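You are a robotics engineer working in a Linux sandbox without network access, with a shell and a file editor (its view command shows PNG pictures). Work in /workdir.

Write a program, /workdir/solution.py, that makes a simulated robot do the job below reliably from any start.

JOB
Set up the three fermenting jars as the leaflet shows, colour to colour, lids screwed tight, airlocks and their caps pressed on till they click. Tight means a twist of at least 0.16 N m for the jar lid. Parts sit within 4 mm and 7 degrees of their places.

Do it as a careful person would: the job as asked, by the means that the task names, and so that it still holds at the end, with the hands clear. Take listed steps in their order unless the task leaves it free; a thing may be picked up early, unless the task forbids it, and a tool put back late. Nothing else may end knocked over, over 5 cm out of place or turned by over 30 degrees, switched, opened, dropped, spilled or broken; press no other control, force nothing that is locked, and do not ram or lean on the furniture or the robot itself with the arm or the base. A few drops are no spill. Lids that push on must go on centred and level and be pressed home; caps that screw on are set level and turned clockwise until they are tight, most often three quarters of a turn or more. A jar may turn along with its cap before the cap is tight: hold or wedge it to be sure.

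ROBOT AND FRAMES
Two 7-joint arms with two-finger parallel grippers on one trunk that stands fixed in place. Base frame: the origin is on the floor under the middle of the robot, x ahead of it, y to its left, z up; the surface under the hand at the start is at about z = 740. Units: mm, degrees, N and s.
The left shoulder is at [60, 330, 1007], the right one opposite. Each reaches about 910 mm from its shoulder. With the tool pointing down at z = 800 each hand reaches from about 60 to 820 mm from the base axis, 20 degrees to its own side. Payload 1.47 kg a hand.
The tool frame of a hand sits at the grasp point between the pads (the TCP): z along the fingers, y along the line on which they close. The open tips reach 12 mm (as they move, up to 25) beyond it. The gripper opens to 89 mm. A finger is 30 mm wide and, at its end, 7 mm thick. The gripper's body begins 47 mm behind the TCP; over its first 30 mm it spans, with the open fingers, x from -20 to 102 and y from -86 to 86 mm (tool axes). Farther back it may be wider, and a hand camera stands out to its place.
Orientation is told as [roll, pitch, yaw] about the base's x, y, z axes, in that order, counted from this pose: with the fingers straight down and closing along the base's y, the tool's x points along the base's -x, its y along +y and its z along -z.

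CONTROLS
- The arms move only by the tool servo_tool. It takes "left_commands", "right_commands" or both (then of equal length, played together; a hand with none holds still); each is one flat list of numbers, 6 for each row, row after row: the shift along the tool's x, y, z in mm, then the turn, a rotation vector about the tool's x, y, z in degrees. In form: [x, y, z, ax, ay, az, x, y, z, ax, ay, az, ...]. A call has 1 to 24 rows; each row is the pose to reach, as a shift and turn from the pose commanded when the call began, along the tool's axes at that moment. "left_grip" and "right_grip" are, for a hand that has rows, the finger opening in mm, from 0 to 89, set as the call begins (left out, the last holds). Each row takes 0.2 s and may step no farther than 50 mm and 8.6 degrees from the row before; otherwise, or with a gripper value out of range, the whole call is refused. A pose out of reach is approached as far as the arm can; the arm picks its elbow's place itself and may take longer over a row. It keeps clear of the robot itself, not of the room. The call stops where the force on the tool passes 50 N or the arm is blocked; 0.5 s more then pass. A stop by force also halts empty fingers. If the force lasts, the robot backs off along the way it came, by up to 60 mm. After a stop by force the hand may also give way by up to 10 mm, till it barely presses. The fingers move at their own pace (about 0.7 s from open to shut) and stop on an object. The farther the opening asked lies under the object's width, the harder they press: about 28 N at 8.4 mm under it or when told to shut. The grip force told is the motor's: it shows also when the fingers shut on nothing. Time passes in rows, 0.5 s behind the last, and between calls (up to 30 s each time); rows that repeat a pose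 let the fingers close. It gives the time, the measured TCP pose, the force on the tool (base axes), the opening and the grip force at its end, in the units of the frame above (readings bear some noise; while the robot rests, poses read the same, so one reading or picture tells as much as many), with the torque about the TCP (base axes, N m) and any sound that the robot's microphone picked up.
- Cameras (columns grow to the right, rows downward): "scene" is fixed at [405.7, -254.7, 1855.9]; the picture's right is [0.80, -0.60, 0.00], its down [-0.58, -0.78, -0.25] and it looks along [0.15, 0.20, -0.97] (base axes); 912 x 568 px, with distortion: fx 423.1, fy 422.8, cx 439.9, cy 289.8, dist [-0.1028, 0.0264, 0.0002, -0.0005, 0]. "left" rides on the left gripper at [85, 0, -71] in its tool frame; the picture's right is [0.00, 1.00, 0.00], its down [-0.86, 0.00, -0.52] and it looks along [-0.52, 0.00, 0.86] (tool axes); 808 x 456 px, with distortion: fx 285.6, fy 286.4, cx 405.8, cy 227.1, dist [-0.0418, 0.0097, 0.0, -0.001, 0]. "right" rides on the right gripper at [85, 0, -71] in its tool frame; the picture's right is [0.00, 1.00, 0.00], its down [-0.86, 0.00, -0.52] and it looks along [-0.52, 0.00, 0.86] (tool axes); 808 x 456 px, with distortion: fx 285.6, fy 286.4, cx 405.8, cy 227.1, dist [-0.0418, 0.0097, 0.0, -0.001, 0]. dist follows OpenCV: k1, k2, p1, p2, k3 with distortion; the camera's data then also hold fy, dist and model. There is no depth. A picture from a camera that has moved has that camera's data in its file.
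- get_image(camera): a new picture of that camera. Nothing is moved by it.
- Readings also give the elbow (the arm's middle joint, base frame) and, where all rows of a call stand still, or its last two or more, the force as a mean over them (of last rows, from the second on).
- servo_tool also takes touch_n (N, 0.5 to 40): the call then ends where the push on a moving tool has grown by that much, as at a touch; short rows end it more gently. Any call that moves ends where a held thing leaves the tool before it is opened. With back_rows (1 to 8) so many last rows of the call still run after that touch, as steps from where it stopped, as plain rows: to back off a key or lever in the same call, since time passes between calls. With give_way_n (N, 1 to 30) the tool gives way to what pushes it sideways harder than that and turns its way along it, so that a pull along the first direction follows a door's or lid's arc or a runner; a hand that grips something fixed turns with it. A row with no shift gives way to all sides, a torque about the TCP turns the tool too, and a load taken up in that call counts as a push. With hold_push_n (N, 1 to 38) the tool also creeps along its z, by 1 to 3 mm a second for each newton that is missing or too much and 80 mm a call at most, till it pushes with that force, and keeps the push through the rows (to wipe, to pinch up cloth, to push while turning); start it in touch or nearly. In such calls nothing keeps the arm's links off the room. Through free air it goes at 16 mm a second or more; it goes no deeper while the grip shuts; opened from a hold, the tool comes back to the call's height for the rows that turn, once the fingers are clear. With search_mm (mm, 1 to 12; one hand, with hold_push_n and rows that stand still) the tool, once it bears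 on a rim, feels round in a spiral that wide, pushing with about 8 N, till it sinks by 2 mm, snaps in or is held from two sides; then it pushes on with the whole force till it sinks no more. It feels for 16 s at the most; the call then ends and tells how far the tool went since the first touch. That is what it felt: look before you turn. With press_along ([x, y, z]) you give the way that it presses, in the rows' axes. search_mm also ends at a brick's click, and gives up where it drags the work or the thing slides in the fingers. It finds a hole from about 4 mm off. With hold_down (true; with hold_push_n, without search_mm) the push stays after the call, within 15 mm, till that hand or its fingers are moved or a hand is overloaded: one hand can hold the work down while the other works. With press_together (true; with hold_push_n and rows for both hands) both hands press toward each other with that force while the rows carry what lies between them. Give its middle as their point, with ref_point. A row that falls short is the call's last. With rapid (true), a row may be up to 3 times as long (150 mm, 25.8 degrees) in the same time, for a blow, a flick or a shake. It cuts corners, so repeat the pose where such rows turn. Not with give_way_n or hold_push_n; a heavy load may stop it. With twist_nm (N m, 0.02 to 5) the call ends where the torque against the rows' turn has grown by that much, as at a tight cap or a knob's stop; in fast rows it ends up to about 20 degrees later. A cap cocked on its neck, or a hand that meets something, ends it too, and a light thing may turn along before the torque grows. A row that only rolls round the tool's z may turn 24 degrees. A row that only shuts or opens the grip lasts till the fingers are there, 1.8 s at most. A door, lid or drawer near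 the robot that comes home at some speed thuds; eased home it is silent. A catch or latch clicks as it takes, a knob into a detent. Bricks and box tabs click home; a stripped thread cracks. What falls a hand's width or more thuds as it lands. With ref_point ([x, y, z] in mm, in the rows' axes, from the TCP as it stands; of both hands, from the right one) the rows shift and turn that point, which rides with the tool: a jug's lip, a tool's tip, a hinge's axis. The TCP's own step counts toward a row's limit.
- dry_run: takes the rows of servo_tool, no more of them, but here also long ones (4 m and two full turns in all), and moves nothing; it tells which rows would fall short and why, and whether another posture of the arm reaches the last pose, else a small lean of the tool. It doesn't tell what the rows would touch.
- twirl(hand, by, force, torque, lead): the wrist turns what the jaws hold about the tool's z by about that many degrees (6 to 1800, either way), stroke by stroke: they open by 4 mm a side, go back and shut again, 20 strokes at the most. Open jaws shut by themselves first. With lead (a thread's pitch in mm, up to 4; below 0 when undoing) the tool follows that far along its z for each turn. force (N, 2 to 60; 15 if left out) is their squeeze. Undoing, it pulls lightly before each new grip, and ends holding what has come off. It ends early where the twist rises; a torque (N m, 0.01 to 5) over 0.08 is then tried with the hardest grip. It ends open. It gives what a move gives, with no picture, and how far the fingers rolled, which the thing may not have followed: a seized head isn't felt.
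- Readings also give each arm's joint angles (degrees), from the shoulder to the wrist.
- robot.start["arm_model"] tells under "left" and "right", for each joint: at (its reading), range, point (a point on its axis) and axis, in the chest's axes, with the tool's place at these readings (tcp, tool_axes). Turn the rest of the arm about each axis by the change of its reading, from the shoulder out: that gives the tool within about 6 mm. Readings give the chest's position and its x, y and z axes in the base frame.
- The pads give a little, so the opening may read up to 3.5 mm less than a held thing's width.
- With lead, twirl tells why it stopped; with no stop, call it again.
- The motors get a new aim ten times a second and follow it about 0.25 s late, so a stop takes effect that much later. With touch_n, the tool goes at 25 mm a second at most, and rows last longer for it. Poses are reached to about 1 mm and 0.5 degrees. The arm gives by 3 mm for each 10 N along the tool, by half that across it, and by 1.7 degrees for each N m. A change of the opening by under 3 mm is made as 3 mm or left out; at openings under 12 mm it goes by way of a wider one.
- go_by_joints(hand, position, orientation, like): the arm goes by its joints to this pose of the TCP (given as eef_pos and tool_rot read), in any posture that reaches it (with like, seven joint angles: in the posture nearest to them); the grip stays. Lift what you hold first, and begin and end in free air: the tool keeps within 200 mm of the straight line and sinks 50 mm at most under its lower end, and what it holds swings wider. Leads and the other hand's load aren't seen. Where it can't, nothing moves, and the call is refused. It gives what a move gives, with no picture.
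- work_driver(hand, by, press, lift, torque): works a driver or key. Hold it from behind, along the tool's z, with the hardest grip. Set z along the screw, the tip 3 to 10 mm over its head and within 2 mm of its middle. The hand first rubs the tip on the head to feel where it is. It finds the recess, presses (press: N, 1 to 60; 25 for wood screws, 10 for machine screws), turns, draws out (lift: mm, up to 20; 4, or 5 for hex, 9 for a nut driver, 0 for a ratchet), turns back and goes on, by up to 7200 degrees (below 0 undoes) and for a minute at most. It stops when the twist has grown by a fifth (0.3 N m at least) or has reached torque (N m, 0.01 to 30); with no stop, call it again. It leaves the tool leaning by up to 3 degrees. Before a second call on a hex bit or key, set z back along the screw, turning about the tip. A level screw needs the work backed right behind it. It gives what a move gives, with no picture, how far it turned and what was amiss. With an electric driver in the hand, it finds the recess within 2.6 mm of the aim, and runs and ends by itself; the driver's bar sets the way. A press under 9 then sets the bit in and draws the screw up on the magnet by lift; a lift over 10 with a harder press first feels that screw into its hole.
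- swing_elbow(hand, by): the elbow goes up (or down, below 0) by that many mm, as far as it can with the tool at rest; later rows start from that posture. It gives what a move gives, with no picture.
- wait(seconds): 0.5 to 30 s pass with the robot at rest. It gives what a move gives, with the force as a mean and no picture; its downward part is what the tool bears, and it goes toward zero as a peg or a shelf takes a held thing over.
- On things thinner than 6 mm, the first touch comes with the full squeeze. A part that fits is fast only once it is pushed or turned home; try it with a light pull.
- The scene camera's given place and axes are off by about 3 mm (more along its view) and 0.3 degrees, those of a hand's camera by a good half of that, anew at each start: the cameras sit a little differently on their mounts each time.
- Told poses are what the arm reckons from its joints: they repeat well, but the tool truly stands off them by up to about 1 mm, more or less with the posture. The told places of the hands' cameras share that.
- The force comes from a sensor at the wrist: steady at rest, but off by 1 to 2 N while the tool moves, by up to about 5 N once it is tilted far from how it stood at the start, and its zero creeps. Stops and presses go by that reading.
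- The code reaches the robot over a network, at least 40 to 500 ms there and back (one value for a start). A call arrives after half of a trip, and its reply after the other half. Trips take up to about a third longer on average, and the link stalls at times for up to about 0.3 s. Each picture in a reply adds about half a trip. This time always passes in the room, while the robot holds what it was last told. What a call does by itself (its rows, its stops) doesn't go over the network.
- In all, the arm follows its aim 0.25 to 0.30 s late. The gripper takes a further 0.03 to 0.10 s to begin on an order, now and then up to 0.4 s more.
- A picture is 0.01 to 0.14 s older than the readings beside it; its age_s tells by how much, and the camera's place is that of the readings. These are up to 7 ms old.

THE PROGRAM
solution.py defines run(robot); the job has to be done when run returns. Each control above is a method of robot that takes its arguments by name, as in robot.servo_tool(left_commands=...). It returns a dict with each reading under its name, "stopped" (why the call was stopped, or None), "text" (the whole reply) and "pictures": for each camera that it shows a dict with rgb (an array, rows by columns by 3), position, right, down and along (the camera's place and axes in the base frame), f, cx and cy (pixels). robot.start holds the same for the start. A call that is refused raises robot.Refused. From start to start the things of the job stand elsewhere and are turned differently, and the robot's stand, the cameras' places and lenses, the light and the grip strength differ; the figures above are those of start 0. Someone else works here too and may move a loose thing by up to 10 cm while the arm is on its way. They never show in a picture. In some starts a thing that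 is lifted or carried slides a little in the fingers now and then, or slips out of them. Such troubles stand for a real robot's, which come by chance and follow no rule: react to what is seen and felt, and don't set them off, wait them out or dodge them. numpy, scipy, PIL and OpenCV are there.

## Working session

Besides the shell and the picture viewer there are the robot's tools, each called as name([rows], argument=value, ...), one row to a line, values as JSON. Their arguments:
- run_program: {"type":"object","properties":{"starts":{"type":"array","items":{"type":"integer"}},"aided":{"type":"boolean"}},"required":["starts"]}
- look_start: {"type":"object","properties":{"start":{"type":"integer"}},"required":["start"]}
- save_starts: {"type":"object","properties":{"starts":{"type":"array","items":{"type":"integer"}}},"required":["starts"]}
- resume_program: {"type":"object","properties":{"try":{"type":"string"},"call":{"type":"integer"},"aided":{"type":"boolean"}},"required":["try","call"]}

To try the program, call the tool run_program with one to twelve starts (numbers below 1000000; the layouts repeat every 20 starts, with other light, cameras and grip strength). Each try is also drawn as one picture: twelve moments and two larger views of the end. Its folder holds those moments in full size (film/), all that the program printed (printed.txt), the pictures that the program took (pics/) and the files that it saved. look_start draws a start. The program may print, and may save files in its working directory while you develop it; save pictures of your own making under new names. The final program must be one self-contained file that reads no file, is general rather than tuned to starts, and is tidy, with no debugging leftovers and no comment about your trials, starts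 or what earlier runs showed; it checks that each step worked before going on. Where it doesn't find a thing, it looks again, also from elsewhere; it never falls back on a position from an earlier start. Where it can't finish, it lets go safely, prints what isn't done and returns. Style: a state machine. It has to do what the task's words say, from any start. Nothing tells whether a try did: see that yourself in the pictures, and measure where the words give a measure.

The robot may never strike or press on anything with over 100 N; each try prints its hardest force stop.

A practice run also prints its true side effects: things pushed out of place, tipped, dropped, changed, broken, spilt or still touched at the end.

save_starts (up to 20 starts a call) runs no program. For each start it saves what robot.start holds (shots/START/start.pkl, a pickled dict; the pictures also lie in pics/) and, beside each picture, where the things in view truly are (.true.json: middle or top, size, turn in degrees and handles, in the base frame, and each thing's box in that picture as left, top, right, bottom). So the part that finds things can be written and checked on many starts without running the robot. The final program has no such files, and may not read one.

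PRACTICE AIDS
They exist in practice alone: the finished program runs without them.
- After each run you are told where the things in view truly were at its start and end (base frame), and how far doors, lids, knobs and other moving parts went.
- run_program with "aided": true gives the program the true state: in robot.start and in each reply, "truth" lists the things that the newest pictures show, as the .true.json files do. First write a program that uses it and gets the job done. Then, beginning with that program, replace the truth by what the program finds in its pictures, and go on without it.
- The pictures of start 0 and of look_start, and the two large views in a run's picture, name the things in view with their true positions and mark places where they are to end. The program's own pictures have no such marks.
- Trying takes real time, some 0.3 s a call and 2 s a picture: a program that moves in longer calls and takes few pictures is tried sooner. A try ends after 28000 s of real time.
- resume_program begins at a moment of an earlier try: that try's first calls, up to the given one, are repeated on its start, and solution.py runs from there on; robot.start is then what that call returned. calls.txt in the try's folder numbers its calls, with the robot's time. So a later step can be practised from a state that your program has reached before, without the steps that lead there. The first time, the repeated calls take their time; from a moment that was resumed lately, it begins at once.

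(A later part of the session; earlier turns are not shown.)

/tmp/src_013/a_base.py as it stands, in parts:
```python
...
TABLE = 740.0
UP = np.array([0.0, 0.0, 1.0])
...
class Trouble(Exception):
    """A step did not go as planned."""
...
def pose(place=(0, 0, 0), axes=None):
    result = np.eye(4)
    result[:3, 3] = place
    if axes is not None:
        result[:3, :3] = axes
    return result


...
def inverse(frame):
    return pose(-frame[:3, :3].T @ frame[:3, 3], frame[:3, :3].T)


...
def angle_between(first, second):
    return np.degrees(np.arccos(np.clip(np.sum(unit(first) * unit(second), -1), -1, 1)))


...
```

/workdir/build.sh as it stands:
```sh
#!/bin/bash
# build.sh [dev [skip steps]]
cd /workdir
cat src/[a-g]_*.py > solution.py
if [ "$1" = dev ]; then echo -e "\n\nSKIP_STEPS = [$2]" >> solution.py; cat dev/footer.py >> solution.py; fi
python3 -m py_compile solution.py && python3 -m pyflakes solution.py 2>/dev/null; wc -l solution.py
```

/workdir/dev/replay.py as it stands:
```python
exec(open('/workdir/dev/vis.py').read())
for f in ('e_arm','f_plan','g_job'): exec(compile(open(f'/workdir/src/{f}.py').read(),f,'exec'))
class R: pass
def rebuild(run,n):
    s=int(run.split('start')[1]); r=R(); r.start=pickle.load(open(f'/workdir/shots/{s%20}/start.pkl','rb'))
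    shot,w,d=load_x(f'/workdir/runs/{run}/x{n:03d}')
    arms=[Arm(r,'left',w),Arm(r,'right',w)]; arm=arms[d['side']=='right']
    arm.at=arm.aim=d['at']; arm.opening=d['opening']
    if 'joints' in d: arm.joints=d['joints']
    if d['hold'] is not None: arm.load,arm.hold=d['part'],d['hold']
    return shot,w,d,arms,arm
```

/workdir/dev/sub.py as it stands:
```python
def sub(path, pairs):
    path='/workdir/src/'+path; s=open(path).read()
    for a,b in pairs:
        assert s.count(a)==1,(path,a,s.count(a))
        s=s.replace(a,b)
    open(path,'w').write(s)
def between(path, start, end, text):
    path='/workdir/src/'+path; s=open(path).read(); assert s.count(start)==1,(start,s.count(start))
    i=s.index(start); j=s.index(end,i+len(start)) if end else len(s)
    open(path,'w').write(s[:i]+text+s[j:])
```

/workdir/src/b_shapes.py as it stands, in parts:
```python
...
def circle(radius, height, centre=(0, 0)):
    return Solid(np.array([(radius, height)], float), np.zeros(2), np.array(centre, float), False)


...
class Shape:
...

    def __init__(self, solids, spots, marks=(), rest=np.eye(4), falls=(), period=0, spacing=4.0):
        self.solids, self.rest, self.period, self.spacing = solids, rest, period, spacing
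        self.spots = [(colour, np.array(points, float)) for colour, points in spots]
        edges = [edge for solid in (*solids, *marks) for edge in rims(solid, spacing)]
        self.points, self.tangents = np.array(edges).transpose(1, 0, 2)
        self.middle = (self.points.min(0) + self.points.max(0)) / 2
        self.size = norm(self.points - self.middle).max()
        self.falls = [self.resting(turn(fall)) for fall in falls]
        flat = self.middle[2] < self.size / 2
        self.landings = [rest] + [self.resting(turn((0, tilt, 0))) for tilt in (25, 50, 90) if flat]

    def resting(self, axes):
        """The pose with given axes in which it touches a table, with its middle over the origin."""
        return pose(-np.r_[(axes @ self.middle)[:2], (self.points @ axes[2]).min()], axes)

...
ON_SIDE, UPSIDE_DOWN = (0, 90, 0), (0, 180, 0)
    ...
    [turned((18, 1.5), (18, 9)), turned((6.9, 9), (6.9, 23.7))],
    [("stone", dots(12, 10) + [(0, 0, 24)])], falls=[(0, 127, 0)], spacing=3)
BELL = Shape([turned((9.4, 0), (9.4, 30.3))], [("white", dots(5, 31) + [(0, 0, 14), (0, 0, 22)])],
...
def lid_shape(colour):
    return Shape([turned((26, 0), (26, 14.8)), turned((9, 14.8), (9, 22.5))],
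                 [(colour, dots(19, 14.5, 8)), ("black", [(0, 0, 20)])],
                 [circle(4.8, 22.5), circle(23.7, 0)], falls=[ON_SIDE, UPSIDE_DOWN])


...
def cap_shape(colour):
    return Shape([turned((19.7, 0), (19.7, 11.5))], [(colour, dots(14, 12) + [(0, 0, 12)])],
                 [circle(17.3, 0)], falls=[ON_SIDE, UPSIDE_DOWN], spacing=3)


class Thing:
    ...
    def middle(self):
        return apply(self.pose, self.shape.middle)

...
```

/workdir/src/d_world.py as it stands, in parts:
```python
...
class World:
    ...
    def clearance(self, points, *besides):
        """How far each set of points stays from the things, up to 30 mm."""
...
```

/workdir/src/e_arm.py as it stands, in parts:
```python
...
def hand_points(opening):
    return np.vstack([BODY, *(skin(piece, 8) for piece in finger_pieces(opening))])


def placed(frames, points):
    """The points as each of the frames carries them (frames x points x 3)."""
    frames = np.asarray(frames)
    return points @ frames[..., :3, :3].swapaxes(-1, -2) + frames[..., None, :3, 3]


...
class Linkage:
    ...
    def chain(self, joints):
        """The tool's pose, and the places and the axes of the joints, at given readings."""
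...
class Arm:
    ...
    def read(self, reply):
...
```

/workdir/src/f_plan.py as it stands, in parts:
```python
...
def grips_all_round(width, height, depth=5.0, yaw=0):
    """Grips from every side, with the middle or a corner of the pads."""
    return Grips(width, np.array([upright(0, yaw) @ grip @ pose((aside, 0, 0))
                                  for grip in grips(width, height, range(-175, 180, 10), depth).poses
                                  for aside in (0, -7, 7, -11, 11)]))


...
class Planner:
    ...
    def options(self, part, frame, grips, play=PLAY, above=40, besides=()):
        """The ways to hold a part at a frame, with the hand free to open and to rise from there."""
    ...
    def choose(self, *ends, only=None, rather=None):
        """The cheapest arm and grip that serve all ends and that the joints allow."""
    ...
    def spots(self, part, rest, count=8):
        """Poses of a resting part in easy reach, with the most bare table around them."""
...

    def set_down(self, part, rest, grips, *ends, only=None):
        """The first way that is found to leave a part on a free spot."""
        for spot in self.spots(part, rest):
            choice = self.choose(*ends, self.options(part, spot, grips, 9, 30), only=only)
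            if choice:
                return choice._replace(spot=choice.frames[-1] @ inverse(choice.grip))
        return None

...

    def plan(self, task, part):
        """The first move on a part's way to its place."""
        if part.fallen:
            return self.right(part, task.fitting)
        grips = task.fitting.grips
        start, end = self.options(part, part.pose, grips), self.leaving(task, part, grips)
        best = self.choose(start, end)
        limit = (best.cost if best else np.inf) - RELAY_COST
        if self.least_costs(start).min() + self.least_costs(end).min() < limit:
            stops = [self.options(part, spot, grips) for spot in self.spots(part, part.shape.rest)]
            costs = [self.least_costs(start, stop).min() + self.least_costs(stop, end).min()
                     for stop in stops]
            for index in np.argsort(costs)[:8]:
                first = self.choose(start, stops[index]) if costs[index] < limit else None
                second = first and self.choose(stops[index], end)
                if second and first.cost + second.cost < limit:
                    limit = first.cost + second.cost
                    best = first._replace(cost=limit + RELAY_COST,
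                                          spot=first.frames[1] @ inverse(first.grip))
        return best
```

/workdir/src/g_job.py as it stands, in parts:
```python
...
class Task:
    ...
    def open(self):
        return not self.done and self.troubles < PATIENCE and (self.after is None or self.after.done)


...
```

```bash
cd /workdir && export OMP_NUM_THREADS=1 && python3 - <<'EOF'
exec(open('/workdir/dev/sub.py').read())
sub('b_shapes.py',[('''        flat = self.middle[2] < self.size / 2
''',''),
('''falls=(), period=0, spacing=4.0):''','''falls=(), flat=False, period=0,
                 spacing=4.0):'''),
('falls=[(0, 127, 0)], spacing=3','falls=[(0, 127, 0)], flat=True, spacing=3'),
('circle(23.7, 0)], falls=[ON_SIDE, UPSIDE_DOWN])','circle(23.7, 0)], falls=[ON_SIDE, UPSIDE_DOWN], flat=True)'),
('falls=[ON_SIDE, UPSIDE_DOWN], spacing=3','falls=[ON_SIDE, UPSIDE_DOWN], flat=True, spacing=3')])
EOF
(timeout 560 python3 dev/plan_test.py fallen 1 3 5 7 9 > /tmp/p1.txt 2>&1 &); timeout 550 python3 dev/plan_test.py fallen 0 2 4 6 8 2>&1 | cut -c1-500; sleep 15; cat /tmp/p1.txt
```

```text
0 jar90>0[35,55;0s] weight127>50[32,45;1s] lid90>90[5,5;0s]>0[35,55;0s] lid180>90[55,38;1s]>0[35,55;0s] bell90>90[5,5;0s]>90[5,5;0s]>90[5,5;0s] cap90>25[35,31;0s] cap180>90[55,35;1s]>25[25,41;0s] slate90>0[45,45;0s] slate100>100[5,5;0s]>100[5,5;0s]>100[5,5;0s] tamper92>92[3,3;0s]>92[3,3;0s]>0[37,55;0s]
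2 jar90>0[45,45;0s] weight127>127[8,8;0s]>50[32,45;1s] lid90>0[35,55;0s] lid180>90[55,38;1s]>0[35,55;0s] bell90>0[35,55;0s] cap90>25[56,10;0s] cap180>90[55,35;1s]>25[25,41;0s] slate90>0[55,35;0s] slate100>100[5,5;0s]>100[5,5;0s]>100[5,5;0s] tamper92>92[7,7;1s]>0[47,45;0s]
4 jar90>0[35,55;0s] weight127>127[14,8;0s]>50[22,57;0s] lid90>25[21,50;0s] lid180>90[55,38;3s]>0[35,55;0s] bell90>0[55,35;0s] cap90>90[5,5;1s]>90[5,5;1s]>90[5,5;0s] cap180>90[55,35;1s]>25[25,41;0s] slate90>0[45,45;0s] slate100>100[5,5;0s]>100[5,5;0s]>100[5,5;0s] tamper92>0[37,55;1s]
6 jar90>0[45,45;0s] weight127>50[32,45;0s] lid90>25[35,30;0s] lid180>90[55,38;1s]>0[35,55;0s] bell90>90[15,15;0s]>0[35,55;0s] cap90>25[35,31;0s] cap180>90[55,35;1s]>25[25,41;0s] slate90>90[5,5;0s]>0[35,55;0s] slate100>100[5,5;0s]>100[5,5;0s]>100[5,5;0s] tamper92>0[47,45;0s]
8 jar90>0[35,55;0s] weight127>50[32,45;0s] lid90>25[15,50;1s] lid180>90[35,55;1s]>0[35,55;0s] bell90>0[35,55;0s] cap90>25[35,31;0s] cap180>90[55,35;0s]>25[35,31;0s] slate90>0[45,45;0s] slate100>100[5,5;0s]>100[5,5;0s]>100[5,5;0s] tamper92>0[47,45;0s]
1 jar90>0[45,45;0s] weight127>50[42,35;1s] lid90>0[55,35;0s] lid180>90[35,56;3s]>0[35,55;0s] bell90>0[55,35;0s] cap90>25[25,40;0s] cap180>90[55,35;2s]>25[35,31;0s] slate90>90[5,5;0s]>0[35,55;0s] slate100>100[5,5;0s]>100[5,5;0s]>100[5,5;0s] tamper92>0[37,55;0s]
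3 jar90>0[45,45;0s] weight127>127[12,2;0s]>50[42,35;0s] lid90>25[35,31;0s] lid180>90[35,55;1s]>0[35,55;0s] bell90>0[55,35;0s] cap90>25[5,61;0s] cap180>90[55,35;1s]>25[35,30;1s] slate90>90[5,5;0s]>90[5,5;0s]>90[5,5;0s] slate100>100[5,5;0s]>100[5,5;0s]>100[5,5;0s] tamper92>0[37,55;0s]
5 jar90>0[35,55;0s] weight127>127[12,12;0s]>50[42,35;0s] lid90>0[35,55;0s] lid180>90[55,38;1s]>0[35,55;0s] bell90>90[5,5;0s]>0[35,55;0s] cap90>90[16,5;1s]>25[35,31;0s] cap180>90[55,35;1s]>25[25,41;0s] slate90>90[5,5;0s]>90[5,5;0s]>90[5,5;0s] slate100>100[5,5;0s]>100[5,5;0s]>100[5,5;0s] tamper92>0[47,45;0s]
7 jar90>0[45,45;0s] weight127>50[32,45;1s] lid90>0[35,55;0s] lid180>90[55,38;1s]>0[35,55;0s] bell90>0[55,35;0s] cap90>25[35,31;0s] cap180>90[55,35;1s]>25[25,41;0s] slate90>0[35,55;0s] slate100>100[5,5;0s]>100[5,5;0s]>100[5,5;0s] tamper92>0[47,45;0s]
9 jar90>0[35,55;0s] weight127>50[42,35;1s] lid90>25[5,61;0s] lid180>90[55,38;1s]>0[35,55;0s] bell90>0[35,55;0s] cap90>25[21,50;1s] cap180>90[55,35;1s]>25[25,41;0s] slate90>0[45,45;0s] slate100>100[5,5;0s]>100[5,5;0s]>100[5,5;0s] tamper92>0[37,55;1s]
```

```bash
cd /workdir && export OMP_NUM_THREADS=1 && python3 - <<'EOF'
exec(open('/workdir/dev/sub.py').read())
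between('f_plan.py','    def set_down(self, part','    def plan(self','''    def set_downs(self, part, rest, grips, *ends, only=None):
        """The ways to leave a part on a free spot."""
        for spot in self.spots(part, rest):
            choice = self.choose(*ends, self.options(part, spot, grips, 9, 30), only=only)
            if choice:
                yield choice._replace(spot=choice.frames[-1] @ inverse(choice.grip))

    def resting_place(self, arm):
        """A pose on a free spot in which an arm can leave its load, as laid out if possible."""
        part = arm.load
        for rest in (*part.shape.landings, part.shape.resting(part.pose[:3, :3])):
            for choice in self.set_downs(part, rest, arm.grips, only=arm):
                return choice.spot
        raise Trouble(f"there is no room to leave the {part.name}")

    def rescues(self, part, frame, fitting, rests):
        """The ways to bring a fallen part from a frame to one of some rests."""
        for rest, grips in itertools.product(rests, fitting.rescues):
            usable = np.isfinite(self.options(part, frame, grips).costs).any((0, 2))
            if usable.any():
                grips = grips._replace(poses=grips.poses[usable])
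                yield from self.set_downs(part, rest, grips, self.options(part, frame, grips))

    def right(self, part, fitting):
        """A move that sets a fallen part up, or tips it that way, or lays it where that can be done."""
        better = [rest for rest in part.shape.landings if angle_between(rest[2, :3], UP) < part.tipped - 45]
        shifts = self.rescues(part, part.pose, fitting, [part.shape.resting(part.pose[:3, :3])])
        shifts = (shift for shift in shifts if any(self.rescues(part, shift.spot, fitting, better)))
        return next(itertools.chain(self.rescues(part, part.pose, fitting, better), shifts), None)

''')
sub('f_plan.py',[('range(-175, 180, 10)','range(-180, 180, 5)')])
EOF
(timeout 560 python3 dev/plan_test.py fallen 1 3 5 7 9 > /tmp/p1.txt 2>&1 &); timeout 550 python3 dev/plan_test.py fallen 0 2 4 6 8 2>&1 | cut -c1-500; sleep 15; cat /tmp/p1.txt
```

```text
0 jar90>0[30,60;0s] weight127>50[27,50;2s] lid90>90[5,5;1s]>0[40,50;0s] lid180>90[55,38;3s]>0[40,50;0s] bell90>90[0,0;1s]>0[50,40;0s] cap90>25[30,36;1s] cap180>90[55,35;2s]>25[25,41;0s] slate90>0[45,45;0s] slate100>0[60,40;0s] tamper92>92[2,2;1s]>0[47,45;0s]
2 jar90>0[45,45;0s] weight127>127[8,8;2s]>50[57,24;1s] lid90>0[40,50;0s] lid180>90[55,38;3s]>0[40,50;0s] bell90>0[50,40;0s] cap90>25[61,9;0s] cap180>90[55,35;2s]>25[25,41;0s] slate90>0[55,35;0s] slate100>0[60,40;0s] tamper92>0[32,60;1s]
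4 jar90>0[40,50;0s] weight127>127[14,8;1s]>50[27,52;1s] lid90>25[21,50;0s] lid180>90[55,38;6s]>0[40,50;0s] bell90>0[50,40;0s] cap90>25[52,15;1s] cap180>90[55,35;2s]>25[25,41;0s] slate90>0[45,45;0s] slate100>0[60,40;0s] tamper92>0[37,55;1s]
6 jar90>0[45,45;0s] weight127>50[37,40;0s] lid90>25[30,35;1s] lid180>90[50,42;2s]>0[40,50;0s] bell90>90[15,15;0s]>0[35,55;0s] cap90>25[35,31;1s] cap180>90[55,35;2s]>25[25,41;0s] slate90>90[0,0;0s]>0[40,50;1s] slate100>100[0,0;1s]>0[60,40;0s] tamper92>0[47,45;0s]
8 jar90>0[35,55;0s] weight127>50[32,45;1s] lid90>25[25,46;1s] lid180>90[40,50;3s]>0[40,50;0s] bell90>0[35,55;1s] cap90>25[35,31;1s] cap180>90[55,35;1s]>25[35,31;0s] slate90>0[45,45;0s] slate100>100[5,5;1s]>0[60,40;0s] tamper92>0[47,45;0s]
1 jar90>0[45,45;0s] weight127>50[42,35;2s] lid90>0[40,50;0s] lid180>90[35,56;6s]>0[35,55;0s] bell90>0[50,40;0s] cap90>25[30,35;0s] cap180>90[55,35;3s]>25[35,31;0s] slate90>90[5,5;1s]>0[40,50;1s] slate100>0[60,40;0s] tamper92>0[37,55;0s]
3 jar90>0[50,40;1s] weight127>127[12,2;1s]>50[42,35;0s] lid90>25[30,36;0s] lid180>90[40,50;3s]>0[40,50;0s] bell90>0[50,40;0s] cap90>25[10,56;0s] cap180>90[55,35;2s]>25[35,30;2s] slate90>90[0,0;1s]>0[45,45;0s] slate100>0[60,40;0s] tamper92>0[37,55;0s]
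5 jar90>0[40,50;0s] weight127>127[12,12;1s]>50[37,40;1s] lid90>0[40,50;0s] lid180>90[55,38;3s]>0[40,50;0s] bell90>90[5,5;0s]>0[35,55;0s] cap90>90[18,10;2s]>25[35,31;1s] cap180>90[55,35;1s]>25[25,41;0s] slate90>90[0,0;1s]>0[45,45;0s] slate100>0[60,40;0s] tamper92>0[47,45;0s]
7 jar90>0[45,45;0s] weight127>50[57,24;1s] lid90>0[40,50;0s] lid180>90[55,38;3s]>0[40,50;0s] bell90>0[50,40;0s] cap90>25[30,36;0s] cap180>90[55,35;3s]>25[25,41;0s] slate90>0[40,50;0s] slate100>0[60,40;0s] tamper92>0[47,45;0s]
9 jar90>0[40,50;0s] weight127>50[57,24;1s] lid90>25[10,56;1s] lid180>90[55,38;2s]>0[40,50;0s] bell90>0[35,55;1s] cap90>25[25,45;1s] cap180>90[55,35;2s]>25[25,41;0s] slate90>0[45,45;0s] slate100>100[30,30;1s]>0[60,40;0s] tamper92>0[42,50;0s]
```

```bash
cd /workdir && python3 - <<'EOF'
exec(open('/workdir/dev/sub.py').read())
between('f_plan.py','        points = placed(frames, hand_points(round(opening)))\n        (_, back)','    def options(','''        (_, back), (right, left) = self.world.table
        room = np.full(len(frames), -1.0)
        for first in range(0, len(frames), 64):
            points = placed(frames[first:first + 64], hand_points(round(opening)))
            inside = np.flatnonzero((points[..., 2].min(1) > TABLE + 1.5) & (points[..., 0].max(1) < back)
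                                    & (points[..., 1].min(1) > right - 60) & (points[..., 1].max(1) < left + 60))
            if len(inside):
                room[first + inside] = self.world.clearance(points[inside], *besides)
        return room

''')
EOF
./build.sh dev; export OMP_NUM_THREADS=1; python3 dev/plan_test.py test 2
```

```text
1932 solution.py
2 weig:l45/3.3 airl:r60/4.3 airl:r45/3.0 airl>:r0/7.1 airl:r45/3.4 cap:r30/2.2 slat:l30/2.7
```

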